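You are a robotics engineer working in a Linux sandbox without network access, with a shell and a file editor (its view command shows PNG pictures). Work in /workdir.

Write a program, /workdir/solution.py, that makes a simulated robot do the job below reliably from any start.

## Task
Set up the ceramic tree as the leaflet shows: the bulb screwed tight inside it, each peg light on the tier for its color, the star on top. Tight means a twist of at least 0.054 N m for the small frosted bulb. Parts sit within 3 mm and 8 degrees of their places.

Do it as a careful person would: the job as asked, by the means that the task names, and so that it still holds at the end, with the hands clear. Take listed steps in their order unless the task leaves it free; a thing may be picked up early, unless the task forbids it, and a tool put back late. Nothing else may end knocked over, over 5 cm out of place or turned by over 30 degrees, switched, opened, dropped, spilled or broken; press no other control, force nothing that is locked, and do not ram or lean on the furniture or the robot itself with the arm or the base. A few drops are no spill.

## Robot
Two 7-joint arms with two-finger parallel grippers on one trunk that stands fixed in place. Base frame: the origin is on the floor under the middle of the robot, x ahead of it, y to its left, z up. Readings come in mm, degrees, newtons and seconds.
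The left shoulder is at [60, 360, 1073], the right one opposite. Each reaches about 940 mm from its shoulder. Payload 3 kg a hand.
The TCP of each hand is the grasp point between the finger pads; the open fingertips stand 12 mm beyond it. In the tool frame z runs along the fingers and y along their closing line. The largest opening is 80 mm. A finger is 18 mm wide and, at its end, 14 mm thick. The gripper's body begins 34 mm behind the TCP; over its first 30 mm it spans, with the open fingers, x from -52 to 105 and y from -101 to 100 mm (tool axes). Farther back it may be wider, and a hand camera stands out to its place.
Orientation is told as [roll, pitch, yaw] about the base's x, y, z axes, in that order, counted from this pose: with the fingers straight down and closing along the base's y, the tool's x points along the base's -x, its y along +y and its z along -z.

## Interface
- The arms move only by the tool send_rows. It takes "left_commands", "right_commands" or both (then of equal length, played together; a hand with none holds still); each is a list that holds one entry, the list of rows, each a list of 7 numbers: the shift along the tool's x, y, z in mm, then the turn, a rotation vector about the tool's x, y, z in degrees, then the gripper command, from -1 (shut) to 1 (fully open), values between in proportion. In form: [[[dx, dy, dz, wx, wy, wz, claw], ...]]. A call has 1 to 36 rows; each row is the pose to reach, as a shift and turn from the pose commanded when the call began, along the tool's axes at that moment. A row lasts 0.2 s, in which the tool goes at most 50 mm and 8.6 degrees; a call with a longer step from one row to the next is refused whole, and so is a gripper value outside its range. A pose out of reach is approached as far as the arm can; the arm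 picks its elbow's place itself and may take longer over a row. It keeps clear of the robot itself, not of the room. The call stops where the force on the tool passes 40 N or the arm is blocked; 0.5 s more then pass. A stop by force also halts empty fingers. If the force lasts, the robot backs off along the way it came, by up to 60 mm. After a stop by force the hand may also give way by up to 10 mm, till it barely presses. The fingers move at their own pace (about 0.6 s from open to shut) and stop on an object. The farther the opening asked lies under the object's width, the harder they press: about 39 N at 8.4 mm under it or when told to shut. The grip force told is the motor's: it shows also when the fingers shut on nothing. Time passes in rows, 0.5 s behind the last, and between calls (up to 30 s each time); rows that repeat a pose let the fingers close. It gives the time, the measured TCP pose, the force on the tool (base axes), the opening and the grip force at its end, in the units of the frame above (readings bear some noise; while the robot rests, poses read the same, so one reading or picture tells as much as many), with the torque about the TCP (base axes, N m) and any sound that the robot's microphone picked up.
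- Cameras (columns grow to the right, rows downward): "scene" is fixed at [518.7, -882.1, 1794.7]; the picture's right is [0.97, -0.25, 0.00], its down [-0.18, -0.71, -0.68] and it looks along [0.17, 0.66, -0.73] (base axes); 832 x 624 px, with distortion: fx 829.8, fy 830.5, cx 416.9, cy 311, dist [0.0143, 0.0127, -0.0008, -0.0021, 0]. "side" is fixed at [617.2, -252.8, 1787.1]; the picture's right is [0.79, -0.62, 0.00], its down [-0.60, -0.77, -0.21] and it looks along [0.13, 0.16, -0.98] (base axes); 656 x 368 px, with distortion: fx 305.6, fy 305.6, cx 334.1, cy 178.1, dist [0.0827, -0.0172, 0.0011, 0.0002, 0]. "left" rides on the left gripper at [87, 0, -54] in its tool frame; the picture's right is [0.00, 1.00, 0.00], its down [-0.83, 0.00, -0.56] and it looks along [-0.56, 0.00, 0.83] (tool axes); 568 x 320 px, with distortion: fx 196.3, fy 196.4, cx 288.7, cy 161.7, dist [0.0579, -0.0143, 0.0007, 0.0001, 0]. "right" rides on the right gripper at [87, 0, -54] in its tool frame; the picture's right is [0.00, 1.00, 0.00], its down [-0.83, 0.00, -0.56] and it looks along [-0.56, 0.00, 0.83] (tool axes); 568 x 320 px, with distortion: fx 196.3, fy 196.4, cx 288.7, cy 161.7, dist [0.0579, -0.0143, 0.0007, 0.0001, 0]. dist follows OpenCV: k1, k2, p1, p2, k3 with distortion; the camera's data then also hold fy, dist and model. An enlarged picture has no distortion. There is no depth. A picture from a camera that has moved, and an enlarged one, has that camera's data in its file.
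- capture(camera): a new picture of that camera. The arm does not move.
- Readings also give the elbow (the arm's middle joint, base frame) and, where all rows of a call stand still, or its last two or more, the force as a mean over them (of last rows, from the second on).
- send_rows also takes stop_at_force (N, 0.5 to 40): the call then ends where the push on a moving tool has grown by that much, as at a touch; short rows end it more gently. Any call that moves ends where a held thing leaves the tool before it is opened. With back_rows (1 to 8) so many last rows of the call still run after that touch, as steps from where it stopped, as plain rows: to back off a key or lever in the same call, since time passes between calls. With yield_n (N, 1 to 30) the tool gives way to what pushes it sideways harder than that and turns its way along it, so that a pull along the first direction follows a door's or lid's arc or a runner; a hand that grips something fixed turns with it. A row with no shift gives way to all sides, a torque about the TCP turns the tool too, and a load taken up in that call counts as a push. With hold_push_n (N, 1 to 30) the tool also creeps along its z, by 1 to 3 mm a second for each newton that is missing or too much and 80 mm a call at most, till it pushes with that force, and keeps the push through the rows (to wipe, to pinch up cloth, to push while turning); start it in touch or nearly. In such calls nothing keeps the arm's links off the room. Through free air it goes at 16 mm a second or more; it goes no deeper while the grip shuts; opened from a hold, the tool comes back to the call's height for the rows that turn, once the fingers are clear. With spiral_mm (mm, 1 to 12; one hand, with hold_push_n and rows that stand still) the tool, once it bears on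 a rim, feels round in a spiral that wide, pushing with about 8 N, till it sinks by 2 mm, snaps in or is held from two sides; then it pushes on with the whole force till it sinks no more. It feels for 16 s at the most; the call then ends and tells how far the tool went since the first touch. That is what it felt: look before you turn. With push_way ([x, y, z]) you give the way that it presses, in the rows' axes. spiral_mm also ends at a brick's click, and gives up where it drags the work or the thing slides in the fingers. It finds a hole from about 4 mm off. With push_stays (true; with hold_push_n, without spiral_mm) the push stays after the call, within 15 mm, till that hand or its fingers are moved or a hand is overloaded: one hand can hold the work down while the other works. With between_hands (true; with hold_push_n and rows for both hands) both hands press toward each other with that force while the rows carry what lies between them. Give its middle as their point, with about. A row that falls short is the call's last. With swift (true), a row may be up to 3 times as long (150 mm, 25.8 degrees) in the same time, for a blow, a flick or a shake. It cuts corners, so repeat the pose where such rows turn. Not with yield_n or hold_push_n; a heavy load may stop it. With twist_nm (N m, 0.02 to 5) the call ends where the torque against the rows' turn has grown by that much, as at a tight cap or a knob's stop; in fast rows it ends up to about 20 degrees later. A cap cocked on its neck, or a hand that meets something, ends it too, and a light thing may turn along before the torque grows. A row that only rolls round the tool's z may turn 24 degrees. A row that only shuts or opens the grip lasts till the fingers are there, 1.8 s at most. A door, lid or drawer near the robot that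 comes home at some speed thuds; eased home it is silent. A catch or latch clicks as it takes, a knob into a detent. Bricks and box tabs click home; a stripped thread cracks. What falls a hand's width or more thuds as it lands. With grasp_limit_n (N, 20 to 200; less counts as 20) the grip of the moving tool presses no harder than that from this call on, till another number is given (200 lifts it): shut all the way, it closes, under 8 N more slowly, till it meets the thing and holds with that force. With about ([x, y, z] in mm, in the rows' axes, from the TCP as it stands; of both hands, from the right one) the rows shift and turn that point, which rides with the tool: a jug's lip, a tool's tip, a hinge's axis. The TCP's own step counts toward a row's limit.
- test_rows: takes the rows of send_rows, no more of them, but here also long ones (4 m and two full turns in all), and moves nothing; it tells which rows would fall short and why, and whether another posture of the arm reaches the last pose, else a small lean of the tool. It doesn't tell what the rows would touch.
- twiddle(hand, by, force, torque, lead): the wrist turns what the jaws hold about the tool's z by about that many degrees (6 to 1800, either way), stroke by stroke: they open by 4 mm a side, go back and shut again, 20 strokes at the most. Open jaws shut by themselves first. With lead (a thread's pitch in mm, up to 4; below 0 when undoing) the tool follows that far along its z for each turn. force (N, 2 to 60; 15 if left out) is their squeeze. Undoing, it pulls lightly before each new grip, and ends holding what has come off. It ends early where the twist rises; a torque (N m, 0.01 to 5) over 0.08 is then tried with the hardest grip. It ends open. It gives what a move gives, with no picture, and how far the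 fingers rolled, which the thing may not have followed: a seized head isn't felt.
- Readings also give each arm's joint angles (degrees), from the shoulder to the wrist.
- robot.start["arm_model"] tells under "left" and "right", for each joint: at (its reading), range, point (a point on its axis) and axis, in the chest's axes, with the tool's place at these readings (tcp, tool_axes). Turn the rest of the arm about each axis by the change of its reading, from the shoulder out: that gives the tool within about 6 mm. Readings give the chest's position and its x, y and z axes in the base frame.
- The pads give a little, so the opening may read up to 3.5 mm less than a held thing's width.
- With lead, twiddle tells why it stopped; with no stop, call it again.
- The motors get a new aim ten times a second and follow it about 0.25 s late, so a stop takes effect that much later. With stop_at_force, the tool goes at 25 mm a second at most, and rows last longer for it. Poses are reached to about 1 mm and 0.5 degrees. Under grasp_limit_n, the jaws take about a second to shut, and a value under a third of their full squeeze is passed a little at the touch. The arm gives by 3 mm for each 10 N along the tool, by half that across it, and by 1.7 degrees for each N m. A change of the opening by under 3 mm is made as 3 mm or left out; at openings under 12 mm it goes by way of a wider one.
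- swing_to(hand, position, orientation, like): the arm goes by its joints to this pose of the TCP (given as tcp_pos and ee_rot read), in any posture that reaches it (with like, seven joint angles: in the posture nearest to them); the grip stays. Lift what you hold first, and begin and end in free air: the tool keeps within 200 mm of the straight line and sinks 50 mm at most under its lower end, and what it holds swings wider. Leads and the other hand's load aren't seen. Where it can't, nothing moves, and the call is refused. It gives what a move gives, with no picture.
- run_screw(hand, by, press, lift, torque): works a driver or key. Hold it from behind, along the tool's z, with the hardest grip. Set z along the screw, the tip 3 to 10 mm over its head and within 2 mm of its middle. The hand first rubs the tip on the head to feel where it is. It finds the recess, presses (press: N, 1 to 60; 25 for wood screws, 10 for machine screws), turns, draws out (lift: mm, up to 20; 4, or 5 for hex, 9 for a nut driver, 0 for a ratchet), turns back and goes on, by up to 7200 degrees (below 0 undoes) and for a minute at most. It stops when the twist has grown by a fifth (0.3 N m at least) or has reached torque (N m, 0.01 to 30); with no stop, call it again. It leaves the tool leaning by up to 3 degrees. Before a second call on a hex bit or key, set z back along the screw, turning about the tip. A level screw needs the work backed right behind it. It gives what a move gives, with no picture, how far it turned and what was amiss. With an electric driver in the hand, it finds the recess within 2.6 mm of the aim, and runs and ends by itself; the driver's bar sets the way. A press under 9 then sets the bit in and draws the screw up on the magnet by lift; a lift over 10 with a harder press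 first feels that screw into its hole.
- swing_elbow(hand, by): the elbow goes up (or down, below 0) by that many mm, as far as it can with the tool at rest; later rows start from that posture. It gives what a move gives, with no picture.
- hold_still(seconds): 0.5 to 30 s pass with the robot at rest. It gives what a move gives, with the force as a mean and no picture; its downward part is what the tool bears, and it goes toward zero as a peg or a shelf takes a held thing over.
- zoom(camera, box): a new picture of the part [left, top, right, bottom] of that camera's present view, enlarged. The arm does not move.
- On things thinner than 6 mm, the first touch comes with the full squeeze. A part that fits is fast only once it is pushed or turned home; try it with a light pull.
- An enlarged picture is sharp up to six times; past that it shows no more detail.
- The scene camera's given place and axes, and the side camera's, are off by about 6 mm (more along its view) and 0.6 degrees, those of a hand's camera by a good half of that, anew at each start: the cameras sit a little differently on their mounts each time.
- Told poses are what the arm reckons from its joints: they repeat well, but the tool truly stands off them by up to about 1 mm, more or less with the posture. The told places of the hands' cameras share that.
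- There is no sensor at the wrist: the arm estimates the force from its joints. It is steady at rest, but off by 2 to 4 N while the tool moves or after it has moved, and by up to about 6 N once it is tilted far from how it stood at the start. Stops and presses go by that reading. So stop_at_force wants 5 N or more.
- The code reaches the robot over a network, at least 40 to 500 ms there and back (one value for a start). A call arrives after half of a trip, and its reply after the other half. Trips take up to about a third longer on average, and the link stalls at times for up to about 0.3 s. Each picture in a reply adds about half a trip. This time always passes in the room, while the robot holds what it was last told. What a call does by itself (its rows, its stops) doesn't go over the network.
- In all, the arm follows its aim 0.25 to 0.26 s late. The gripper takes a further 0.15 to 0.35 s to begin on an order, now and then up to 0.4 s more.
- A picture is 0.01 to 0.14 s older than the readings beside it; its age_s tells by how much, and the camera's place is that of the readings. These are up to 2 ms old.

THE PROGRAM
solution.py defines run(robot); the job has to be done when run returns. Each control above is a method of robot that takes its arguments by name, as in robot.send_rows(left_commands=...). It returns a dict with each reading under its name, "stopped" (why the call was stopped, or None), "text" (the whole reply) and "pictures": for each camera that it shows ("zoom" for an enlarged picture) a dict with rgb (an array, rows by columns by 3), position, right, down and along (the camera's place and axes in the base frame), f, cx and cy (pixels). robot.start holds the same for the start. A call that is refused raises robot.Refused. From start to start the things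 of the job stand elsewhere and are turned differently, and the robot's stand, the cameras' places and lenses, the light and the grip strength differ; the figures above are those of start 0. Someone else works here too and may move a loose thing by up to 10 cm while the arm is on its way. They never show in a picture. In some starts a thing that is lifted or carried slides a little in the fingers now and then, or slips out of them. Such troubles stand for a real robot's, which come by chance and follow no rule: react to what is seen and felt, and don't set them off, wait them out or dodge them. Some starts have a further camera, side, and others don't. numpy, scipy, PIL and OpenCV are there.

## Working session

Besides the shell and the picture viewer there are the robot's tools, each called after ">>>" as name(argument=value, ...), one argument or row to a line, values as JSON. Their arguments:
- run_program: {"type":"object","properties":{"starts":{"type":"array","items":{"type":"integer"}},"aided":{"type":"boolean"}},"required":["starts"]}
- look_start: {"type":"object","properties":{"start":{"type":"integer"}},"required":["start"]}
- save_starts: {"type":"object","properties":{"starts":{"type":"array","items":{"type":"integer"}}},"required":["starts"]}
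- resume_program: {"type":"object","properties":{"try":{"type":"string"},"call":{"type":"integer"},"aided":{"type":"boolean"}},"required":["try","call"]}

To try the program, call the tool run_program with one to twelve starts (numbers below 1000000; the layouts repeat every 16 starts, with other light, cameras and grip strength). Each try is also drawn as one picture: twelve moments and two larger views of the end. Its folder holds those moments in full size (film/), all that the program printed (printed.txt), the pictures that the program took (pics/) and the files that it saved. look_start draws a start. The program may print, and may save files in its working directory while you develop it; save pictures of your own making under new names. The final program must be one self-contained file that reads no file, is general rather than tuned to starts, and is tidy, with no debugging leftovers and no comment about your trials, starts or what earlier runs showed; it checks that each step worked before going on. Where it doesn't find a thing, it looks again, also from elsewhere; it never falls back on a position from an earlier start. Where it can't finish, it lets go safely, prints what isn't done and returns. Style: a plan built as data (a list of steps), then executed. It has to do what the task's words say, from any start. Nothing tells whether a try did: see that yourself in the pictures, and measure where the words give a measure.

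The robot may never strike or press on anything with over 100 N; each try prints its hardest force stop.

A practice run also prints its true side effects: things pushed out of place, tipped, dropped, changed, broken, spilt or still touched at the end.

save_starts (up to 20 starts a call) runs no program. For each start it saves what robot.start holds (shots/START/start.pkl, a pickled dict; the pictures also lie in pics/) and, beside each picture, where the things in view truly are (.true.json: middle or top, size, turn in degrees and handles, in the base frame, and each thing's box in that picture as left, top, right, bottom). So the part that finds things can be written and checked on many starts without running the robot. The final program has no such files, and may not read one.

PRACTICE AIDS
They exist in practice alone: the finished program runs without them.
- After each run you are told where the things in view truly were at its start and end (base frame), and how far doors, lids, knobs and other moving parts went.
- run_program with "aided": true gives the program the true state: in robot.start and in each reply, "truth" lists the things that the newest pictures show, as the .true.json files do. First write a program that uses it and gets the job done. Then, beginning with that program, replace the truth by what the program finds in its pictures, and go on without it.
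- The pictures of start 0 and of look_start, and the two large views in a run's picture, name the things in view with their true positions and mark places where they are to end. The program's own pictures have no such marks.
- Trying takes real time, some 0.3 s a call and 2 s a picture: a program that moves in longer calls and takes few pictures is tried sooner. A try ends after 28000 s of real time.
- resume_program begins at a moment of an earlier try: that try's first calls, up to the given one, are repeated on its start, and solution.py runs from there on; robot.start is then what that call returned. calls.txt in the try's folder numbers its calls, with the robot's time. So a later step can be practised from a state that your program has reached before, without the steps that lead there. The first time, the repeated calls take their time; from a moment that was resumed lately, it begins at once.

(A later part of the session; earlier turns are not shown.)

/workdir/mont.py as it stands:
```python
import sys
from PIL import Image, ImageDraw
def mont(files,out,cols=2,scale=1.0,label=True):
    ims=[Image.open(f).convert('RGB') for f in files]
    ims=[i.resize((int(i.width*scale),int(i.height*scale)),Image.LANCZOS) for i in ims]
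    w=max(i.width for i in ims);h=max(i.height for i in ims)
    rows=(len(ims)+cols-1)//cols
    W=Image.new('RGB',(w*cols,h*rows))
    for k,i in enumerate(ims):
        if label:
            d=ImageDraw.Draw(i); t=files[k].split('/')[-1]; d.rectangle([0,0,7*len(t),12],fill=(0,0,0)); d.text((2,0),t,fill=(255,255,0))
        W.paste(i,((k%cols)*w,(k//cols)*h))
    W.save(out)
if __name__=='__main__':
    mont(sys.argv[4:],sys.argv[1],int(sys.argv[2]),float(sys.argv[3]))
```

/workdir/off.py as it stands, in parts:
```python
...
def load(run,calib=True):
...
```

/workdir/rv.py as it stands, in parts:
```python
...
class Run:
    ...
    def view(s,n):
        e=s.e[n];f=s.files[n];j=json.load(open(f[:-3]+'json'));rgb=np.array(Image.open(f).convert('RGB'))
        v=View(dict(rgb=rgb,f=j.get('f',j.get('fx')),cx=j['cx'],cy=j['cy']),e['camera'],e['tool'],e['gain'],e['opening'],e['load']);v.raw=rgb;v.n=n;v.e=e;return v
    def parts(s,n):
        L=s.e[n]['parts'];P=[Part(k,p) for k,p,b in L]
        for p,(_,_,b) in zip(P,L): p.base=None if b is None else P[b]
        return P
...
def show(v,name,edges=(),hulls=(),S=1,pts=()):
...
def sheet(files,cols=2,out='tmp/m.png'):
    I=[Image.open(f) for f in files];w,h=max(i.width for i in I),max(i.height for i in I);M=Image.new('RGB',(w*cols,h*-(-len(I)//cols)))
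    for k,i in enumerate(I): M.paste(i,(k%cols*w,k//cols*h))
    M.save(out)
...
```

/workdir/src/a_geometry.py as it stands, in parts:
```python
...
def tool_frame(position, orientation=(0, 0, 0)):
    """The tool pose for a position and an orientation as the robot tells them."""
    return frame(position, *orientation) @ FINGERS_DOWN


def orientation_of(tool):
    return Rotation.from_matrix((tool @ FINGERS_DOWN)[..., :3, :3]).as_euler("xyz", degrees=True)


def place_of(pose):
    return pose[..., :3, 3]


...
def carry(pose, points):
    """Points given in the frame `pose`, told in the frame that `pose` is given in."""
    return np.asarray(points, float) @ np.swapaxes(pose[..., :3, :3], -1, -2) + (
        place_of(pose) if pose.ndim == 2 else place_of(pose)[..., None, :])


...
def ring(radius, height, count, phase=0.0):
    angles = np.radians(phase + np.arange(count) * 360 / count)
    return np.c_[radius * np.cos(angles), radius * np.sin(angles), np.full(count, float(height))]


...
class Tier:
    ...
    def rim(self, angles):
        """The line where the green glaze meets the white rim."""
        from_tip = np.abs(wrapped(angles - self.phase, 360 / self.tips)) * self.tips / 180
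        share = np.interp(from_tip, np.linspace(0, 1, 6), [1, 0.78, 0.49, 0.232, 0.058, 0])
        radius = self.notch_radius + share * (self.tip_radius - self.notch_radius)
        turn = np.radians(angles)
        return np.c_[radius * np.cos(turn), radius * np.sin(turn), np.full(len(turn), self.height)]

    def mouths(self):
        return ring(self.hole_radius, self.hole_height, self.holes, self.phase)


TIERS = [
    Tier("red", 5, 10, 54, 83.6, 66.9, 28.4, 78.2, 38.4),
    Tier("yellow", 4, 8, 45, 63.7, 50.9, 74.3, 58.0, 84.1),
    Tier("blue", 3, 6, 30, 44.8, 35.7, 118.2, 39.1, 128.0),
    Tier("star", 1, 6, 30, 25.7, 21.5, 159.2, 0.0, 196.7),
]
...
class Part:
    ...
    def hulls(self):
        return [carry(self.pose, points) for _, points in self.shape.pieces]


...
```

```bash
cd /workdir && python3 t43.py 020 | cut -c1-220
```

```text
020_start1696   90 l bulb L -45.0 rel [-0.3  0.5  0.3] inhand moved [ 0.6 -0.1  0.8] held [1.4 2.7 0.1] seat [ 1.7  2.2 -0.2] [3.156]
020_start1696  237 l red   -26.0 rel [ 1.7  2.6 -0.8] inhand moved [ 1.1 -0.2 -0.1] held [ 2.1  2.5 -0.6] seat [ 0.4 -0.1  0.2] [5.525]
020_start1696  385 l yellow   -26.0 rel [-0.9  2.1 -1.3] inhand moved [-1.5 -0.6  0.1] held [ 1.   1.6 -0.6] seat [ 1.9 -0.5  0.7] [6.048]
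020_start1696  608 l star   0.1 rel [ 1.3  0.3 -1.6] inhand moved [ 1.  -0.1 -0.9] held [ 1.5  2.8 -0.9] seat [0.2 2.5 0.7] [8.254]
020_start1697  165 l bulb L -53.0 rel [-0.8 -0.1 -0.9] inhand moved [-0.7  0.   1.5] held [-1.3  1.   0. ] seat [-0.5  1.1  0.9] [1.988]
020_start1697  324 r red L -44.8 rel [ 1.9  0.3 -0.1] inhand moved [ 0.4 -0.1  1.3] held [3.8 0.8 0.6] seat [1.9 0.5 0.7] [6.348]
020_start1698   85 r bulb L -53.0 rel [-0.8  0.4  0.2] inhand moved [-0.8 -0.1  0.2] held [1.4 0.3 0.8] seat [ 2.2 -0.2  0.6] [2.018]
020_start1698  377 l red   -20.0 rel [ 0.7  2.7 -0.6] inhand moved [ 0.8 -0.1  0.4] held [-0.9  2.3 -1.2] seat [-1.6 -0.4 -0.6] [10.771, 10.982, 8.613]
020_start1698  457 r yellow L -52.9 rel [11.3 91.2  0.9] inhand moved [ 1.3 -0.2  0.7] held [ 3.6 -0.1  1.2] seat [ -7.7 -91.3   0.3] [10.689, 8.58]
020_start1700   64 l bulb L -53.0 rel [-0.6  0.4  0.2] inhand moved [ 0.3 -0.2 -1.1] held [ 1.7 -0.3 -0.1] seat [ 2.3 -0.6 -0.3] [0.061]
020_start1700  341 r yellow   -26.1 rel [-6.7  2.  -6.1] inhand moved [-3.   0.6  0.4] held [-0.9  0.1  0. ] seat [ 5.8 -1.8  6.1] [9.414, 9.167, 9.298, 2.569]
020_start1700  459 l star   -0.1 rel [-1.2  0.1 -0.4] inhand moved [1.3 0.4 0.7] held [-1.7 -0.  -0.6] seat [-0.5 -0.1 -0.2] [7.144]
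020_start1701   96 r bulb L -45.0 rel [ 0.4 -0.4 -0.1] inhand moved [ 0.6 -0.4 -0.1] held [1.8 0.4 0.2] seat [1.3 0.8 0.3] [1.578]
020_start1701  256 r red   -25.8 rel [ 2.3  0.  -1.5] inhand moved [ 2.4 -0.6 -3.3] held [ 3.3 -0.5 -1.3] seat [ 1.  -0.5  0.2] [6.308]
020_start1701  369 l yellow   -25.9 rel [-8.   1.4 -7.6] inhand moved [-1.2  0.2  1.6] held [ 1.  -1.3  0.3] seat [ 9.1 -2.8  7.9] [9.234, 9.11, 4.114]
020_start1701  470 r blue   -31.0 rel [-1.9  0.8 -1.9] inhand moved [-3.4  0.3  0.5] held [ 0.3  0.7 -0.3] seat [ 2.2 -0.1  1.6] [9.04, 6.825]
020_start1701  531 l star   -15.0 rel [ 0.9 -0.1 -1. ] inhand moved [ 0.   0.1 -0.7] held [ 2.   0.  -0.4] seat [1.1 0.2 0.6] [7.243]
020_start1704   92 r bulb L -53.0 rel [ 0.7 -0.6 -0.5] inhand moved [ 0.5 -0.7  1.1] held [ 2.1 -0.2  0.3] seat [1.5 0.4 0.8] [2.334]
020_start1704  212 l red   -26.1 rel [ 2.4 -0.6 -1. ] inhand moved [-0.3  0.1 -0.3] held [ 4.1 -0.5  0.3] seat [1.6 0.2 1.3] [6.408]
020_start1704  482 r yellow L -53.0 rel [  9.4 -76.4  -1.2] inhand moved [-0.1 -0.1  1.3] held [2.1 0.  0.3] seat [-7.3 76.5  1.5] [10.891, 8.599]
020_start1704  591 r yellow L -53.0 rel [ 2.1 -0.6 -0.3] inhand moved [ 2.4 -0.4  2.7] held [ 2.6 -0.3  0.6] seat [0.5 0.3 0.9] [6.48]
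020_start1704  729 r blue L -53.0 rel [2.  0.2 0.4] inhand moved [ 2.2 -0.3  1.5] held [3.9 0.2 0.8] seat [ 1.9 -0.   0.4] [5.467]
020_start1704  755 r star   -15.1 rel [ 1.7 -0.1 -0.3] inhand moved [ 1.5  0.5 -0.5] held [ 2.3 -0.1 -0.7] seat [ 0.6 -0.  -0.4] [7.538]
020_start1705   98 l bulb L -45.0 rel [-1.1  0.3  0.2] inhand moved [ 1.6  0.  -1.5] held [ 2.7  1.3 -0.2] seat [ 3.8  1.1 -0.4] [2.647]
020_start1705  293 r red L -60.1 rel [ 1.8  1.1 -2.9] inhand moved [0.1 0.2 0.3] held [ 0.5  0.4 -0.4] seat [-1.3 -0.6  2.5] [5.077]
020_start1705  396 l yellow   -26.0 rel [-4.5  1.8 -6.5] inhand moved [-3.4  0.4  0.2] held [ 2.1  1.5 -0.6] seat [ 6.6 -0.2  5.9] [9.028, 8.862, 8.814, 2.772]
020_start1705  562 l blue   -26.2 rel [-2.1  2.2  0. ] inhand moved [-3.3  0.3  0.3] held [ 0.7  2.3 -0.7] seat [ 2.8  0.1 -0.7] [11.313, 5.546]
020_start1705  667 r star   -0.0 rel [ 0.8 -0.3 -1.5] inhand moved [ 1.7  0.2 -0.2] held [ 2.6 -0.4 -2.6] seat [ 1.8 -0.2 -1.1] [8.445]
020_start1706   92 l bulb L -53.0 rel [ 0.7 -0.1 -0.3] inhand moved [-0.8  0.4  0.8] held [3.1 1.5 0.5] seat [2.5 1.6 0.8] [2.681]
020_start1706  171 r red   -26.1 rel [ 1.8 -0.4 -0.5] inhand moved [-0.5 -0.2 -0.5] held [ 2.1  0.2 -0.4] seat [0.3 0.6 0.1] [6.015]
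020_start1706  318 l yellow   -26.0 rel [-5.6  1.4 -5.2] inhand moved [-2.3  0.3 -0.1] held [1.9 0.7 0.4] seat [ 7.5 -0.8  5.6] [9.051, 9.265, 9.059, 9.65, 3.677]
020_start1706  427 l yellow   -26.1 rel [-5.6 -0.8 -3.8] inhand moved [-3.  -0.7 -0.1] held [1.5 1.2 0.3] seat [7.1 2.  4.1] [11.128, 8.691]
020_start1707  116 l bulb L -40.0 rel [-1.7  0.4 -1. ] inhand moved [-0.6 -0.1 -1.5] held [ 0.5  1.3 -1.3] seat [ 2.2  0.9 -0.3] [1.671]
020_start1707  219 r red   -25.8 rel [ 2.3  0.  -0.6] inhand moved [-1.6  0.1  0.5] held [ 4.  -0.6 -0.1] seat [ 1.7 -0.6  0.5] [5.104]
020_start1707  568 l star   -15.3 rel [ 1.7  1.  -2.3] inhand moved [ 0.4  0.1 -0.8] held [ 2.5  0.7 -2.2] seat [ 0.9 -0.2  0.1] [7.178]
020_start1709   77 r bulb L -45.0 rel [ 0.7 -0.4 -0.5] inhand moved [ 0.5 -0.2  0.4] held [ 1.2 -0.6  0.8] seat [ 0.5 -0.2  1.3] [1.937]
020_start1709  255 r yellow   -25.9 rel [-1.7 -0.3 -0.7] inhand moved [-0.5 -0.5 -0.3] held [-0.5  0.4  0. ] seat [1.3 0.7 0.7] [5.413]
020_start1709  436 l star   15.0 rel [ 813.7 -121.  -979.1] inhand moved [ 3.4  0.2 -3.7] held [ 1.1  0.8 -3.9] seat [-812.6  121.8  975.2] [6.652]
020_start1710  126 l bulb L -53.0 rel [-1.3 -0.6 -0.4] inhand moved [0.6 0.4 1.2] held [ 1.2  1.4 -0.9] seat [ 2.5  2.  -0.5] [2.673]
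020_start1710  225 l red   -25.9 rel [ 1.7  1.7 -0.5] inhand moved [-0.9 -0.  -0.1] held [ 2.1  1.7 -0.3] seat [ 0.4 -0.   0.2] [6.243]
020_start1710  245 l red   -26.0 rel [0.3 3.1 0.1] inhand moved [-2.5 -0.3  0.8] held [-0.2  2.   0.5] seat [-0.5 -1.1  0.4] [8.574]
020_start1710  400 l yellow   -26.1 rel [ 2.2  2.6 -0.3] inhand moved [-0.9 -0.3  0.1] held [ 0.1  3.  -0.1] seat [-2.2  0.4  0.2] [10.096, 10.007, 2.768]
020_start1710  507 l yellow   -26.0 rel [-1.   2.3 -0.5] inhand moved [-1.7 -0.5  0.4] held [ 0.6  2.2 -0.3] seat [ 1.6 -0.   0.2] [10.251, 5.45]
020_start1710  628 l star   -15.1 rel [-0.2  0.2 -0.3] inhand moved [0.8 0.4 0.2] held [ 1.1 -0.  -0.5] seat [ 1.3 -0.2 -0.2] [7.43]
020_start1711  270 l bulb L -53.0 rel [-0.6  0.9 -0.4] inhand moved [-0.5  0.1 -1.7] held [0.  0.3 0.1] seat [ 0.6 -0.6  0.5] [1.319]
020_start1711  501 l red   -26.0 rel [ 5.1  0.7 -1. ] inhand moved [-3.7  0.1  0. ] held [1.8 1.5 1.1] seat [-3.2  0.8  2.1] [9.795, 10.099, 6.171]
020_start1711  556 r red L -45.2 rel [ 1.8 -0.2 -0.4] inhand moved [0.5 0.3 0.5] held [ 3.1 -0.1  0.3] seat [1.3 0.1 0.7] [5.814]
020_start1711  927 r yellow L -52.7 rel [21.1 90.1  0.7] inhand moved [0.1 0.1 0. ] held [ 2.7 -0.   0.8] seat [-18.4 -90.1   0.1] [11.5, 7.477]
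bulb 12 mean [-0.4  0.  -0.3  0.1 -0.1  0.   1.3  0.7  0.   1.7  0.7  0.3] 
     sd [0.8 0.5 0.4 0.7 0.3 1.1 1.1 0.9 0.6 1.1 0.9 0.6]
peg 135 mean [ 0.4  1.  -1.1 -1.  -0.   0.1  1.1  0.3  0.1  0.8 -0.8  1.2] 
     sd [ 2.7 12.8  4.3  1.2  0.4  0.7  1.1  0.8  0.6  2.5 12.8  4.4]
star 8 mean [ 102.3  -15.  -123.3    1.3    0.2   -0.7    1.4    0.5   -1.5 -100.9   15.4  121.8] 
     sd [268.9  40.1 323.5   1.    0.2   1.2   1.3   1.    1.2 269.   40.2 322.5]
```

```bash
cd /workdir && cat rv.py && python3 rv.py 020_start1698 259,261,264,271,274,279 0.8
```

```text
"""offline replay of views saved by dbg.py"""
import sys,time,pickle,glob,json,os
exec(''.join(open(f).read() for f in sorted(glob.glob('src/*.py'))))
from PIL import Image,ImageDraw
from mont import mont
np.set_printoptions(precision=1,suppress=True,linewidth=190)
def kind(n):
    k=[c for c in('red','yellow','blue','stand','star','bulb') if c in n];return k[0] if k else 'tree'
HH={'stand':24,'tree':98.5,'star':29.5,'bulb':26.5}
class Run:
    def __init__(s,r):
        s.dir=glob.glob(f'runs/{r}*')[0] if not os.path.isdir(f'runs/{r}') else f'runs/{r}';s.d=pickle.load(open(s.dir+'/dbg.pkl','rb'));s.e={e['n']:e for e in s.d['views']}
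        s.files=dict(zip(s.e,sorted(glob.glob(s.dir+'/pics/*_zoom.png'),key=lambda f:int(os.path.basename(f).split('_')[0]))))
    def view(s,n):
        e=s.e[n];f=s.files[n];j=json.load(open(f[:-3]+'json'));rgb=np.array(Image.open(f).convert('RGB'))
        v=View(dict(rgb=rgb,f=j.get('f',j.get('fx')),cx=j['cx'],cy=j['cy']),e['camera'],e['tool'],e['gain'],e['opening'],e['load']);v.raw=rgb;v.n=n;v.e=e;return v
    def parts(s,n):
        L=s.e[n]['parts'];P=[Part(k,p) for k,p,b in L]
        for p,(_,_,b) in zip(P,L): p.base=None if b is None else P[b]
        return P
    def ground(s):
        g=Ground.__new__(Ground);g.__dict__.update(s.d['ground']);B=[]
        for b in g.boards: x=Board.__new__(Board);x.__dict__.update(b);B.append(x)
        g.boards=B;return g
    def err(s,n,k,pose):
        c=carry(pose,HH.get(k,19.5)*UP);T=[t for t in s.e[n]['truth'] if kind(t['name'])==k]
        if not T: return None
        t=min(T,key=lambda t:norm(c-t['centre']));return c-t['centre']
def show(v,name,edges=(),hulls=(),S=1,pts=()):
    im=Image.fromarray(v.raw);im=im.resize((int(im.width*S),int(im.height*S)),Image.LANCZOS);d=ImageDraw.Draw(im)
    for c,P,n in edges:
        for p in v.project(P): d.point(tuple((p+.5)*S),fill=(255,0,255))
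    for P in hulls:
        H=cv2.convexHull(v.project(P).astype(np.float32))[:,0];d.polygon([tuple((p+.5)*S) for p in H],outline=(0,255,255))
    for P in pts:
        p=(v.project(np.array(P))+.5)*S;d.ellipse([*(p-1.5),*(p+1.5)],fill=(0,255,0))
    d.text((3,3),str(v.n),fill=(255,255,0));im.save(f'tmp/{name}.png');return f'tmp/{name}.png'
def sheet(files,cols=2,out='tmp/m.png'):
    I=[Image.open(f) for f in files];w,h=max(i.width for i in I),max(i.height for i in I);M=Image.new('RGB',(w*cols,h*-(-len(I)//cols)))
    for k,i in enumerate(I): M.paste(i,(k%cols*w,k//cols*h))
    M.save(out)
if __name__=='__main__':
    R=Run(sys.argv[1]);N=list(map(int,sys.argv[2].split(',')));S=float(sys.argv[3]) if len(sys.argv)>3 else 1
    sheet([show(R.view(n),f'v{n}',S=S,hulls=hulls_of([p for p in R.parts(n) if p.kind in sys.argv[4].split(',')]) if len(sys.argv)>4 else ()) for n in N],2 if S>.6 else 3)
```

```bash
cd /workdir && cat src/a_geometry.py
```

```text
"""Sets up the ceramic tree: bulb into the stand, tree on the stand, peg lights by colour, star on top.

Everything is found with the two hand cameras.  Lengths are in mm, angles in degrees, poses are 4 x 4 matrices.
"""
import itertools
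from contextlib import contextmanager, suppress
from dataclasses import dataclass

import cv2
import numpy as np
from numpy.linalg import inv, norm
from scipy import ndimage
from scipy.spatial import cKDTree
from scipy.spatial.distance import cdist
from scipy.spatial.transform import Rotation


# ------------------------------------------------------------------------------------------------ geometry

UP = np.array([0.0, 0.0, 1.0])
FINGERS_DOWN = np.diag([-1.0, 1.0, -1.0, 1.0])


def frame(position=(0, 0, 0), roll=0.0, pitch=0.0, yaw=0.0):
    pose = np.eye(4)
    pose[:3, :3] = Rotation.from_euler("xyz", [roll, pitch, yaw], degrees=True).as_matrix()
    pose[:3, 3] = position
    return pose


def tool_frame(position, orientation=(0, 0, 0)):
    """The tool pose for a position and an orientation as the robot tells them."""
    return frame(position, *orientation) @ FINGERS_DOWN


def orientation_of(tool):
    return Rotation.from_matrix((tool @ FINGERS_DOWN)[..., :3, :3]).as_euler("xyz", degrees=True)


def place_of(pose):
    return pose[..., :3, 3]


def axis_of(pose):
    return pose[..., :3, 2]


def tilt_of(pose):
    return np.degrees(np.arccos(np.clip(pose[..., 2, 2], -1, 1)))


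def yaw_of(pose):
    return bearing(pose[..., :3, 0])


def bearing(vector):
    return np.degrees(np.arctan2(vector[..., 1], vector[..., 0]))


def wrapped(angle, period=360.0):
    return (angle + period / 2) % period - period / 2


def unit(vectors):
    return vectors / np.maximum(norm(vectors, axis=-1, keepdims=True), 1e-9)


def carry(pose, points):
    """Points given in the frame `pose`, told in the frame that `pose` is given in."""
    return np.asarray(points, float) @ np.swapaxes(pose[..., :3, :3], -1, -2) + (
        place_of(pose) if pose.ndim == 2 else place_of(pose)[..., None, :])


def shifted(pose, offset):
    pose = pose.copy()
    pose[..., :3, 3] += offset
    return pose


def backed(tools, back=0.0, rise=0.0, out=0.0):
    """Tool poses drawn back along the fingers, raised, and drawn out by the level part of a way along the fingers."""
    return shifted(tools, rise * UP - axis_of(tools) * [back + out, back + out, back])


def apart(poses, pose):
    """How far poses are from another one: in mm and in degrees."""
    cosine = (np.sum(poses[..., :3, :3] * pose[:3, :3], axis=(-1, -2)) - 1) / 2
    return norm(place_of(poses) - place_of(pose), axis=-1), np.degrees(np.arccos(np.clip(cosine, -1, 1)))


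def blend(pose, other, share):
    """The pose that lies this share of the way to the other one."""
    step = inv(pose) @ other
    step[:3, :3] = Rotation.from_rotvec(share * Rotation.from_matrix(step[:3, :3]).as_rotvec()).as_matrix()
    step[:3, 3] *= share
    return pose @ step


def elevation(vector):
    return np.degrees(np.arcsin(unit(vector)[..., 2]))


def lattice(*spans):
    """All points of a grid; each span is (half width, step)."""
    return np.array(list(itertools.product(*(np.arange(-half, half + 0.01, step) for half, step in spans))))


SPINS = np.array([frame(yaw=angle) for angle in range(0, 360, 15)])


def ring(radius, height, count, phase=0.0):
    angles = np.radians(phase + np.arange(count) * 360 / count)
    return np.c_[radius * np.cos(angles), radius * np.sin(angles), np.full(count, float(height))]


def lathe(*profile):
    """The points of a round piece with the given (height, radius) profile."""
    return np.vstack([ring(radius, height, 24) for height, radius in profile])


def block(low, high):
    return np.array(list(itertools.product(*zip(low, high))), float)


def balls_at(points, radius):
    points = np.atleast_2d(points)
    return np.c_[points, np.broadcast_to(radius, len(points))]


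def ball_ring(radius, height, size):
    return balls_at(ring(radius, height, int(np.ceil(2 * np.pi * radius / size))), size)


def lowest_point(poses, balls):
    return np.min(carry(poses, balls[:, :3])[..., 2] - balls[:, 3], axis=-1)


def ball_row(*profile):
    return np.array([[0, 0, height, radius] for height, radius in profile], float)


# ------------------------------------------------------------------------------------------------ the kit

@dataclass
class Shape:
    """A part in its own frame: the origin is at its foot, z runs up its axis."""
    pieces: list    # (colour, points of a convex piece): what it looks like
    cores: list     # (colour, balls inside it): what to search for
    balls: np.ndarray   # balls that fill it: what to keep clear of
    middle: float   # the height of its thickest place
    lookalikes: tuple = ()      # turns after which it looks much the same from afar


@dataclass
class Tier:
    """A white star-shaped rim of the tree with the holes that stand on its tips."""
    colour: str
    holes: int
    tips: int
    phase: float
    tip_radius: float
    notch_radius: float
    height: float
    hole_radius: float
    hole_height: float

    def rim(self, angles):
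        """The line where the green glaze meets the white rim."""
        from_tip = np.abs(wrapped(angles - self.phase, 360 / self.tips)) * self.tips / 180
        share = np.interp(from_tip, np.linspace(0, 1, 6), [1, 0.78, 0.49, 0.232, 0.058, 0])
        radius = self.notch_radius + share * (self.tip_radius - self.notch_radius)
        turn = np.radians(angles)
        return np.c_[radius * np.cos(turn), radius * np.sin(turn), np.full(len(turn), self.height)]

    def mouths(self):
        return ring(self.hole_radius, self.hole_height, self.holes, self.phase)


TIERS = [
    Tier("red", 5, 10, 54, 83.6, 66.9, 28.4, 78.2, 38.4),
    Tier("yellow", 4, 8, 45, 63.7, 50.9, 74.3, 58.0, 84.1),
    Tier("blue", 3, 6, 30, 44.8, 35.7, 118.2, 39.1, 128.0),
    Tier("star", 1, 6, 30, 25.7, 21.5, 159.2, 0.0, 196.7),
]
PEG_COLOURS = ("red", "yellow", "blue")
BIG_PARTS = ("stand", "tree")
STEM = 11.0             # how deep a peg or the star sinks into its hole
TREE_SEAT = 34.0        # the tree's foot above the stand's
RIM_TOP, SOCKET_TOP = 42.5, 48.0
BULB_LOOSE = 42.0       # the bulb's foot above the stand's before and after it is screwed in
BULB_HOME = 34.0
BULB_LEAD = 2.6
BULB_TWIST = 0.054
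STAND_DOTS = ring(55.3, 20.5, 12)
BOARD_LOW, BOARD_HIGH = 9.0, 22.0


def peg_shape(colour):
    balls = ball_row((2.4, 2.4), (6, 2.4), (9.5, 2.4), (15, 5.6), (18, 5.9), (22, 5.8), (26, 5.0), (30, 4.2),
                     (34, 2.6), (37.5, 1.4))
    stem = lathe((0, 1.4), (1, 2.4), (11, 2.4))
    body = lathe((11, 4.9), (14, 5.8), (22, 5.9), (30.5, 4.3), (39, 0.9))
    return Shape([(colour, stem), (colour, body)], [(colour, balls[1:9] * [1, 1, 1, 0.85])], balls, 19.0,
                 (frame(39 * UP, roll=180),))


def bulb_shape():
    base = ball_row((5, 5), (8.5, 5.7), (12, 5.7))
    glass = ball_row((20, 7), (26, 10), (31, 11), (36, 10.7), (42, 8), (48, 5))
    pieces = [("brass", lathe((0, 0.8), (0.7, 2.6), (2.2, 4.3), (4.3, 5.5), (15.7, 5.5))),
              ("white", lathe((16, 5.7), (25, 10.9), (37, 11), (52, 4.6), (53, 3.1)))]
    cores = [("white", glass * [1, 1, 1, 0.7]), ("brass", base * [1, 1, 1, 0.6])]
    return Shape(pieces, cores, np.vstack([base, glass]), 31.0)


def star_shape():
    middle, side = 37.2 * UP, np.array([0, 1, 0])
    tips, notches = ring(21, 0, 5, 90)[:, [0, 2, 1]], ring(10, 0, 5, 54)[:, [0, 2, 1]]
    pieces = []
    for k, tip in enumerate(tips):
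        arm = np.array([tip, tip * 0.93, notches[k], notches[(k + 1) % 5], [0, 0, 0]])
        half = np.outer([3.2, 3.75, 3.75, 3.75, 3.75], side)
        pieces.append(("yellow", middle + np.vstack([arm + half, arm - half])))
    pieces += [("yellow", lathe(*profile)) for profile in
               ([(0, 1.4), (1, 2.4), (11, 2.4)], [(11, 6), (14, 6)], [(14, 4), (28, 4)])]
    inner = balls_at(middle + np.vstack([tips * 0.3, tips * 0.6]), 4.0)
    balls = np.vstack([inner, balls_at(middle + tips * 0.85, 4.0), ball_row((5, 2.4), (13, 6), (20, 4), (26, 4))])
    cores = [("yellow", np.vstack([ball_row((37.2, 4)), inner]) * [1, 1, 1, 0.7])]
    return Shape(pieces, cores, balls, 37.2, [frame(middle, pitch=72 * k) @ frame(-middle) for k in range(1, 5)])


def stand_shape():
    pieces = [("black", lathe((34, 11), (SOCKET_TOP, 11))), ("white", lathe((0, 66), (12, 66), (RIM_TOP, 44.5)))]
    balls = [ball_ring(*row) for row in
             ((59, 7, 7), (42, 9, 9), (24, 9, 9), (6, 9, 9), (50, 18, 8),
             (41.2, 31, 4), (41.2, 39, 3.5), (31, 27, 7), (19, 27, 7), (6, 43, 5))]
    return Shape(pieces, [], np.vstack(balls), 41.0)


def tree_shape():
    pieces, balls = [], []
    for tier, above in zip(TIERS, [66.0, 110.0, 152.0, 185.0]):
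        rim = tier.rim(tier.phase + np.arange(tier.tips * 8) * 45 / tier.tips)
        pieces.append(("green", np.vstack([rim, rim * [1.05, 1.05, 1] - 7 * UP, ring(tier.notch_radius / 2, above, 12)])))
        balls.append(balls_at(rim - 4 * UP, 4.5))
        balls += [balls_at(rim[::2] * [share, share, 1] + rise * UP, 6.0) for share, rise in ((0.8, 4), (0.62, 15))]
        if tier.hole_radius:
            balls += [balls_at(tier.mouths() - sink * UP, 6.5) for sink in (5, 9)]
    pieces += [("green", lathe((0, 36.5), (25, 36.5))), ("green", lathe((184, 9), (197, 9)))]
    balls += [ball_ring(30, 8, 7), ball_ring(5, 193, 4), ball_row((187, 9))]
    return Shape(pieces, [], np.vstack(balls), 80.0)


SHAPES = {**{colour: peg_shape(colour) for colour in PEG_COLOURS},
          "bulb": bulb_shape(), "star": star_shape(), "stand": stand_shape(), "tree": tree_shape()}


@dataclass(eq=False)
class Part:
    kind: str
    pose: np.ndarray
    base: "Part" = None     # the part that it has been set into
    examined: bool = False  # whether it was looked at closely where it is now

    @property
    def shape(self):
        return SHAPES[self.kind]

    @property
    def middle(self):
        return carry(self.pose, self.shape.middle * UP)

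    @property
    def upright(self):
        return tilt_of(self.pose) < 12

    def balls(self):
        return balls_at(carry(self.pose, self.shape.balls[:, :3]), self.shape.balls[:, 3])

    def lowest(self):
        return lowest_point(self.pose, self.shape.balls)

    def hulls(self):
        return [carry(self.pose, points) for _, points in self.shape.pieces]


def hulls_of(parts):
    return [hull for part in parts for hull in part.hulls()]
```

View /workdir/tmp/m.png

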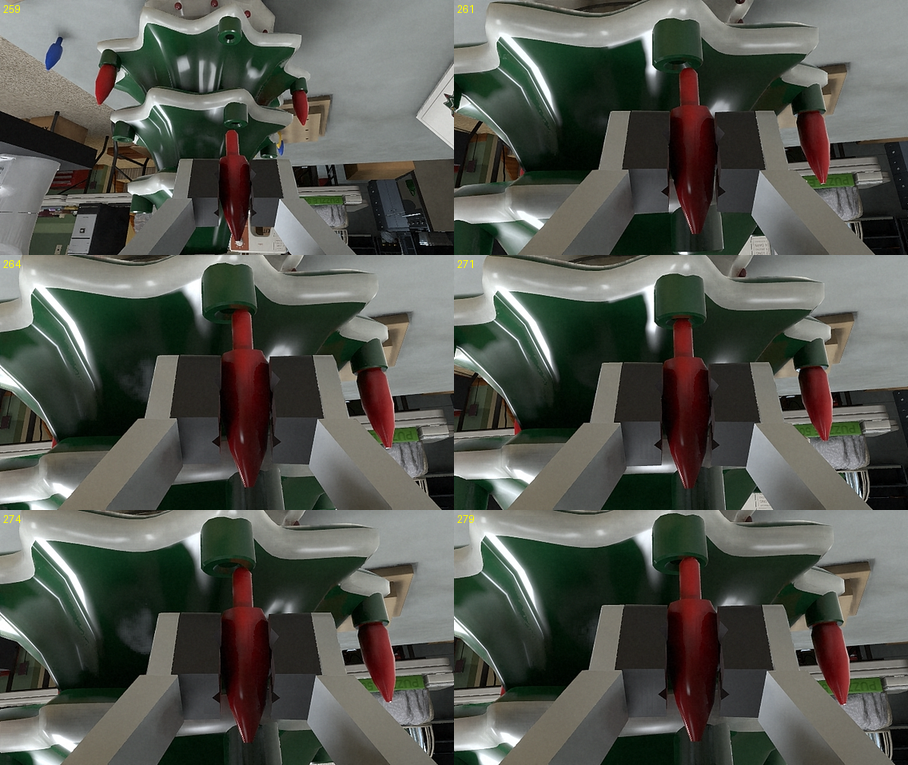

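```bash
cd /workdir && cat > t47.py <<'EOF'
from rv import *
R=Run(sys.argv[1]);N=list(map(int,sys.argv[2].split(',')))
fs=[]
for n in N:
    v=R.view(n);nx=[m for m in R.e if m>n][0];P=R.parts(nx);tree=[p for p in P if p.kind=='tree'][0]
    g=R.e[nx]['grasp'] if R.e[nx]['grasp'] is not None else v.e['grasp']
    held=Part(P[v.e['held']].kind,v.tool@g)
    t=[t for t in TIERS if t.colour==held.kind][0]
    M=carry(tree.pose,t.mouths());m=M[np.argmin(norm(M-held.middle,axis=1))]
    pts=[*(m+ring(6,0,16)),*(m+ring(2.8,0,8)),*carry(tree.pose,t.rim(np.arange(0,360,2.)))]
    fs.append(show(v,f'v{n}',hulls=held.hulls(),pts=pts,S=1))
    print(n,'tip-mouth in tool axes',v.tool[:3,:3].T@(place_of(held.pose)-m), place_of(held.pose)-m)
sheet(fs)
EOF
python3 t47.py 020_start1698 259,261,266,271
```

```text
259 tip-mouth in tool axes [-11.4   0.5 -65.6] [ 4.7 18.1 63.9]
261 tip-mouth in tool axes [ 0.1  2.6 -1.9] [2.6 0.4 1.8]
266 tip-mouth in tool axes [2.1 0.5 0.1] [ 1.   1.7 -1. ]
271 tip-mouth in tool axes [ 1.7  0.2 -0.7] [ 0.7  1.7 -0.2]
```

View /workdir/tmp/m.png

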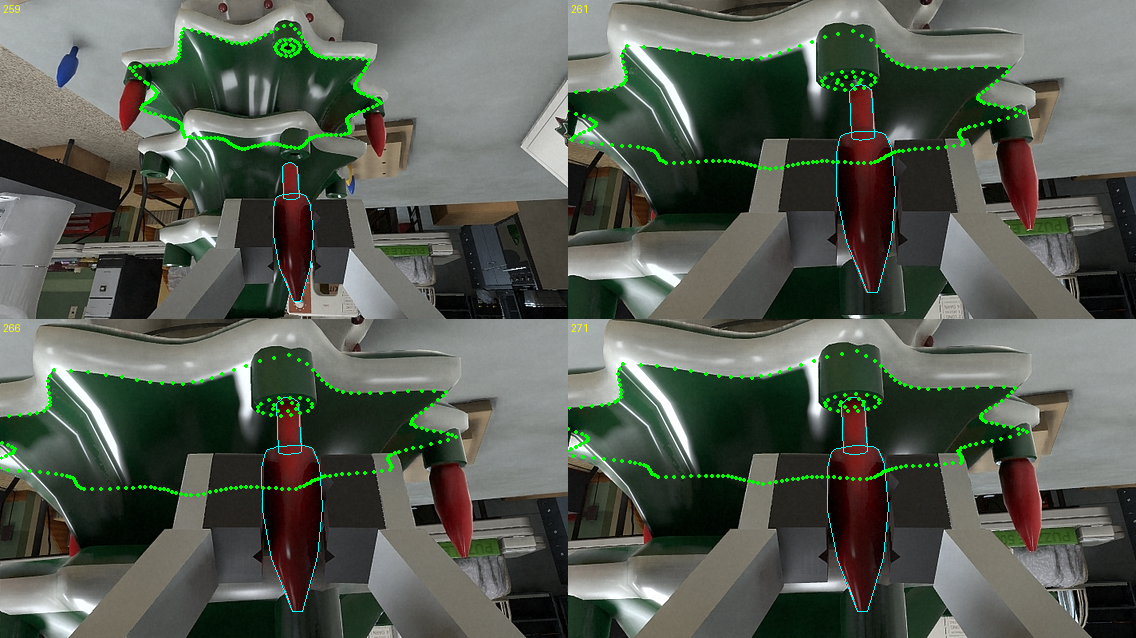

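```bash
cd /workdir && cat > t48.py <<'EOF'
from rv import *
R=Run(sys.argv[1]);N=list(map(int,sys.argv[2].split(',')))
for n in N:
    e=R.e[n];print(n,place_of(e['tool']),orientation_of(e['tool']))
EOF
python3 t48.py 020_start1698 258,259,261,264,266,269,271,274; awk '{n=substr($0,2,4)+0} n>=257&&n<=275' runs/020_start1698/dbg.txt | grep -E "miss|send_rows" | cut -c1-130; sed -n '258,268p' runs/020_start1698/calls.txt | cut -c1-400; ls runs/020_start1698
```

```text
258 [798.2 184.9 911.3] [   0.1  -26.2 -103.5]
259 [798.2 184.8 911.3] [   0.1  -26.2 -103.5]
261 [795.  167.7 848.7] [   3.2  -26.4 -104.6]
264 [796.4 168.4 844.2] [   3.7  -25.7 -104.7]
266 [793.  167.3 846.2] [   3.7  -25.8 -104.7]
269 [796.5 169.8 844. ] [   3.3  -26.8 -105.8]
271 [793.7 167.5 846.5] [   2.6  -27.2 -105.6]
274 [796.5 165.9 844.2] [   3.5  -26.8 -105.9]
[ 257  551.1]      send_rows l [796.1 184.2 912.2] [  -0.1  -26.2 -103.5] w 11.5 F [-0.7 -0.2  1.8] Tz -0.06   
[ 257  551.1]       miss [ 1.1 -0.4 -0.9]
[ 260  553.8]      send_rows l [792.6 167.  849.6] [   3.   -26.3 -104.7] w 11.5 F [-1.3 -0.3  1. ] Tz 0.03   
[ 260  553.8]       miss [ 0.3  0.1 -1.3]
[ 262  555.3]      send_rows l [792.5 167.  849.6] [   3.2  -25.8 -104.7] w 11.5 F [-1.5 -0.1  1.9] Tz -0.04   
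[ 263  557.1]      send_rows l [794.1 167.7 845. ] [   3.5  -25.7 -104.8] w 11.5 F [-1.2  1.5  5.7] Tz -0.12   
[ 263  557.1]       miss [1.9 0.6 3. ]
[ 265  558.9]      send_rows l [790.8 166.4 846.8] [   3.5  -25.7 -104.7] w 11.5 F [-0.2  1.9  0.2] Tz -0.09   
[ 265  558.9]       miss [-1.4 -0.7 -3.7]
[ 267  560.3]      send_rows l [793.2 168.1 850.7] [   2.7  -26.9 -105.3] w 11.5 F [ 0.3 -0.2 -0.3] Tz -0.15   
[ 268  562.3]      send_rows l [794.2 168.9 845.1] [   3.1  -26.7 -105.8] w 11.5 F [-0.1  0.9  4.5] Tz 0.03   
[ 268  562.3]       miss [1.1 1.1 3. ]
[ 270  564.0]      send_rows l [791.2 166.7 847.4] [   2.4  -27.2 -105.6] w 11.3 F [0.2 0.4 0. ] Tz -0.27   
[ 270  564.0]       miss [-1.9 -1.1 -3.2]
[ 272  565.6]      send_rows l [793.1 163.4 850.5] [   3.   -26.7 -105.9] w 11.3 F [-0.1 -0.4  0.5] Tz -0.15   
[ 273  567.6]      send_rows l [794.5 165.1 844.9] [   3.3  -26.7 -105.9] w 11.3 F [-1.1  0.   4.7] Tz -0.21   
[ 273  567.6]       miss [1.9 1.2 3.2]
[ 275  569.4]      send_rows l [791.3 163.4 846.9] [   2.1  -27.5 -105.9] w 11.3 F [0.6 1.2 0.8] Tz -0.18   
[ 275  569.4]       miss [-1.3 -0.5 -3.3]
258 551.2 s zoom
259 551.3 s zoom
260 553.8 s send_rows
261 553.9 s zoom
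262 555.3 s send_rows
263 557.1 s send_rows
264 557.2 s zoom
265 558.9 s send_rows
266 559.0 s zoom
267 560.3 s send_rows
268 562.3 s send_rows
calls.txt
dbg.pkl
dbg.txt
film
film.png
pics
printed.txt
solution.py
```

```bash
cd /workdir && cat > t49.py <<'EOF'
from rv import *
import re
for r in sorted(sum((glob.glob(f'runs/{a}*') for a in sys.argv[1:]),[])):
    d=pickle.load(open(r+'/dbg.pkl','rb'));E={e['n']:e for e in d['views']}
    rows={'l':[],'r':[]}
    for l in open(r+'/dbg.txt'):
        m=re.match(r'\[\s*(\d+)\s+[\d.]+\]\s+send_rows (.) \[([^\]]*)\] \[([^\]]*)\]',l)
        if m and int(m[1])+1 in E and E[int(m[1])+1]['hand'][0]==m[2]:
            T=tool_frame(np.array(m[3].split(),float),np.array(m[4].split(),float));V=E[int(m[1])+1]['tool']
            D=inv(T)@V;rows[m[2]].append(np.r_[place_of(D),place_of(V)-place_of(T),Rotation.from_matrix(D[:3,:3]).as_rotvec(degrees=True),place_of(T),orientation_of(T),int(m[1])])
    for h,v in rows.items():
        v=np.array(v);print(r[5:],h,len(v),'tool',v[:,:3].mean(0),v[:,:3].std(0),'base',v[:,3:6].mean(0),v[:,3:6].std(0),'rot',v[:,6:9].mean(0),v[:,6:9].std(0), 'told',place_of(d['mounts'][{'l':'left','r':'right'}[h]][0]))
        if '-v' in os.environ.get('V',''): print(v[::3])
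EOF
python3 t49.py 020 018
```

```text
018_start1600 l 152 tool [-0.5  1.2  0.2] [0.6 1.2 0.4] base [ 1.1 -0.5  0. ] [1.1 0.9 0.2] rot [-0.1 -0.  -0. ] [0.1 0.  0. ] told [ 86.   -1.6 -54.4]
018_start1600 r 126 tool [ 0.2 -0.1 -0. ] [0.3 0.1 0.2] base [-0.  -0.1  0.1] [0.3 0.2 0.2] rot [0.  0.1 0. ] [0.  0.1 0. ] told [ 86.4   0.1 -54.6]
018_start1603 l 94 tool [-0.9  0.9  0.6] [0.5 0.5 0.3] base [ 0.9 -0.9 -0.3] [0.5 0.8 0.2] rot [ 0.  0. -0.] [0. 0. 0.] told [ 86.7  -1.4 -54.4]
018_start1603 r 81 tool [-0.4 -0.3 -0.1] [0.3 0.2 0.2] base [0.3 0.1 0.2] [0.2 0.3 0.2] rot [ 0. -0.  0.] [0. 0. 0.] told [ 86.7   0.2 -54.3]
018_start1605 l 126 tool [-0.4 -0.3  0.1] [0.8 1.  0.3] base [-0.6  0.  -0. ] [0.8 0.8 0.5] rot [ 0.  -0.  -0.1] [0. 0. 0.] told [ 88.2   0.4 -54.5]
018_start1605 r 160 tool [-0.  -0.4  0. ] [0.4 0.2 0.2] base [ 0.2 -0.2  0.1] [0.4 0.3 0.2] rot [ 0. -0. -0.] [0. 0. 0.] told [ 86.4   0.4 -54.8]
018_start1606 l 76 tool [-0.4  0.2  0.1] [0.7 0.5 0.4] base [ 0.2 -0.6  0.1] [0.5 0.6 0.2] rot [ 0.1  0.1 -0. ] [0.1 0.  0. ] told [ 86.8  -1.1 -54. ]
018_start1606 r 100 tool [-0.3 -0.3 -0.1] [0.3 0.2 0.2] base [0.3 0.1 0.3] [0.3 0.3 0.2] rot [-0.  -0.1  0.1] [0.  0.1 0. ] told [ 86.6   0.1 -54.3]
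018_start1607 l 91 tool [ 0.2 -0.8 -0.3] [0.4 0.7 0.3] base [-0.8  0.3  0.3] [0.7 0.5 0.2] rot [ 0.  0. -0.] [0. 0. 0.] told [ 87.1   1.1 -53.9]
018_start1607 r 71 tool [-0.2 -0.   0.2] [0.2 0.2 0.2] base [ 0.1  0.2 -0.1] [0.3 0.2 0.2] rot [ 0. -0. -0.] [0. 0. 0.] told [ 86.6   0.  -54.6]
018_start1612 l 110 tool [-0.5 -0.   0.2] [0.8 0.3 0.3] base [-0.1 -0.5  0. ] [0.4 0.8 0.3] rot [ 0.  0. -0.] [0. 0. 0.] told [ 87.4  -0.8 -54.2]
018_start1612 r 83 tool [-0.  -0.2 -0.1] [0.2 0.1 0.1] base [ 0.  -0.1  0.2] [0.2 0.2 0.1] rot [-0.   0.   0.1] [0. 0. 0.] told [ 86.6   0.1 -54.1]
020_start1696 l 66 tool [-0.5  1.5  0.4] [0.7 1.1 0.4] base [ 1.5 -0.7 -0.1] [1.1 0.8 0.3] rot [-0.1 -0.  -0. ] [0.1 0.  0. ] told [ 85.9  -1.6 -54.5]
020_start1696 r 115 tool [-0.3 -0.1  0.5] [0.5 0.2 0.4] base [ 0.1  0.3 -0.2] [0.5 0.6 0.4] rot [-0.1  0.1 -0. ] [0.1 0.1 0. ] told [ 86.7   0.2 -54.9]
020_start1697 l 169 tool [-1.2  0.7  0.3] [1.2 0.7 0.6] base [ 0.3 -1.3  0.2] [0.8 1.3 0.3] rot [-0.1 -0.  -0. ] [0.1 0.  0. ] told [ 87.3  -1.6 -54.4]
020_start1697 r 135 tool [0.  0.1 0.3] [0.3 0.2 0.2] base [-0.1  0.2 -0.2] [0.3 0.3 0.2] rot [0.  0.1 0. ] [0.  0.1 0. ] told [ 86.4  -0.1 -54.9]
020_start1698 l 114 tool [0.8 0.9 0.2] [0.8 0.9 0.3] base [ 1.   0.4 -0.4] [1.2 0.6 0.4] rot [-0.1 -0.1 -0. ] [0.1 0.  0. ] told [ 84.8   0.  -54.6]
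020_start1698 r 128 tool [-0.4  0.1  0.2] [0.4 0.2 0.3] base [0.1 0.4 0.1] [0.3 0.5 0.2] rot [-0.   0.1 -0. ] [0.1 0.1 0. ] told [ 86.8   0.  -54.7]
020_start1700 l 46 tool [ 0.9 -0.5  0.3] [0.8 0.6 0.4] base [ 0.1  0.8 -0.3] [0.7 1.  0.3] rot [ 0.  0. -0.] [0. 0. 0.] told [ 85.9   1.1 -54.3]
020_start1700 r 91 tool [-0.4  0.3  0.2] [0.3 0.2 0.1] base [-0.1  0.3  0. ] [0.4 0.3 0.1] rot [0. 0. 0.] [0. 0. 0.] told [ 86.7  -0.3 -54.5]
020_start1701 l 92 tool [-0.4 -0.9 -0.4] [0.4 0.8 0.2] base [-0.9 -0.1  0.5] [0.8 0.5 0.3] rot [-0. -0.  0.] [0.  0.1 0. ] told [ 87.6   0.8 -54. ]
020_start1701 r 65 tool [-0.4  0.2  0.1] [0.4 0.2 0.2] base [0.1 0.3 0.1] [0.3 0.4 0.2] rot [-0.1  0.1  0. ] [0.1 0.  0. ] told [ 86.8  -0.2 -54.3]
020_start1704 l 76 tool [-1.5  0.1  0. ] [1.  0.4 0.4] base [ 0.3 -1.1  0.5] [0.5 1.3 0.4] rot [-0.1  0.  -0. ] [0.1 0.  0. ] told [ 88.1  -1.2 -54.3]
020_start1704 r 154 tool [-0.3  0.   0.2] [0.5 0.2 0.3] base [0.2 0.1 0.1] [0.3 0.5 0.3] rot [ 0.   0.1 -0. ] [0.1 0.1 0. ] told [ 86.6   0.  -54.7]
020_start1705 l 71 tool [-0.4  1.1  0.4] [0.4 0.8 0.3] base [ 0.9 -0.7 -0.2] [0.8 0.7 0.2] rot [-0.  0.  0.] [0. 0. 0.] told [ 86.3  -1.2 -54.3]
020_start1705 r 135 tool [-0.2  0.1 -0. ] [0.3 0.2 0.2] base [0.  0.2 0.2] [0.3 0.3 0.2] rot [-0.   0.1 -0. ] [0.  0.1 0. ] told [ 86.6   0.  -54.2]
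020_start1706 l 213 tool [-1.2  1.4  0.1] [0.7 0.9 0.5] base [ 0.1 -2.  -0.2] [0.5 0.9 0.4] rot [-0.   0.2 -0. ] [0.1 0.1 0. ] told [ 87.6  -1.3 -54.2]
020_start1706 r 167 tool [ 0.3 -0.3  0.4] [0.6 0.2 0.3] base [0.7 0.4 0. ] [0.3 0.3 0.2] rot [0.1 0.2 0. ] [0.  0.1 0. ] told [ 86.7   0.2 -54.6]
020_start1707 l 88 tool [-0.8  0.9  0.3] [0.9 1.  0.5] base [ 0.8 -1.2  0. ] [0.8 0.9 0.2] rot [ 0. -0. -0.] [0. 0. 0.] told [ 86.4  -1.5 -54.4]
020_start1707 r 86 tool [-0.3  0.1  0.3] [0.4 0.2 0.2] base [ 0.2  0.4 -0.1] [0.4 0.3 0.2] rot [-0.  0.  0.] [0. 0. 0.] told [ 86.5  -0.1 -54.9]
020_start1709 l 117 tool [ 0.4  0.4 -0.1] [0.6 0.6 0.3] base [0.5 0.3 0.1] [0.7 0.5 0.3] rot [-0.  -0.   0.1] [0. 0. 0.] told [ 85.3  -0.  -54.1]
020_start1709 r 132 tool [-0.2 -0.1 -0.2] [0.4 0.1 0.2] base [0.1 0.  0.3] [0.3 0.2 0.2] rot [ 0.  0. -0.] [0. 0. 0.] told [ 86.6   0.2 -54.3]
020_start1710 l 135 tool [-0.3  1.4  0.3] [0.5 1.  0.4] base [ 1.6 -0.4 -0.1] [0.8 0.5 0.3] rot [0. 0. 0.] [0. 0. 0.] told [ 85.6  -1.1 -54.2]
020_start1710 r 53 tool [-0.4 -0.1 -0.1] [0.4 0.2 0.2] base [0.2 0.3 0.3] [0.3 0.2 0.2] rot [ 0. -0.  0.] [0. 0. 0.] told [ 86.6   0.1 -54.6]
020_start1711 l 182 tool [-0.9  0.7  0.1] [0.7 0.9 0.4] base [ 0.8 -1.   0.3] [0.6 0.9 0.2] rot [ 0. -0.  0.] [0.  0.1 0. ] told [ 86.7  -1.2 -54.1]
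020_start1711 r 238 tool [-0.5  0.1 -0. ] [0.3 0.2 0.2] base [0.2 0.3 0.2] [0.3 0.4 0.2] rot [-0.1 -0.  -0.1] [0.1 0.1 0. ] told [ 86.8   0.  -54.5]
```

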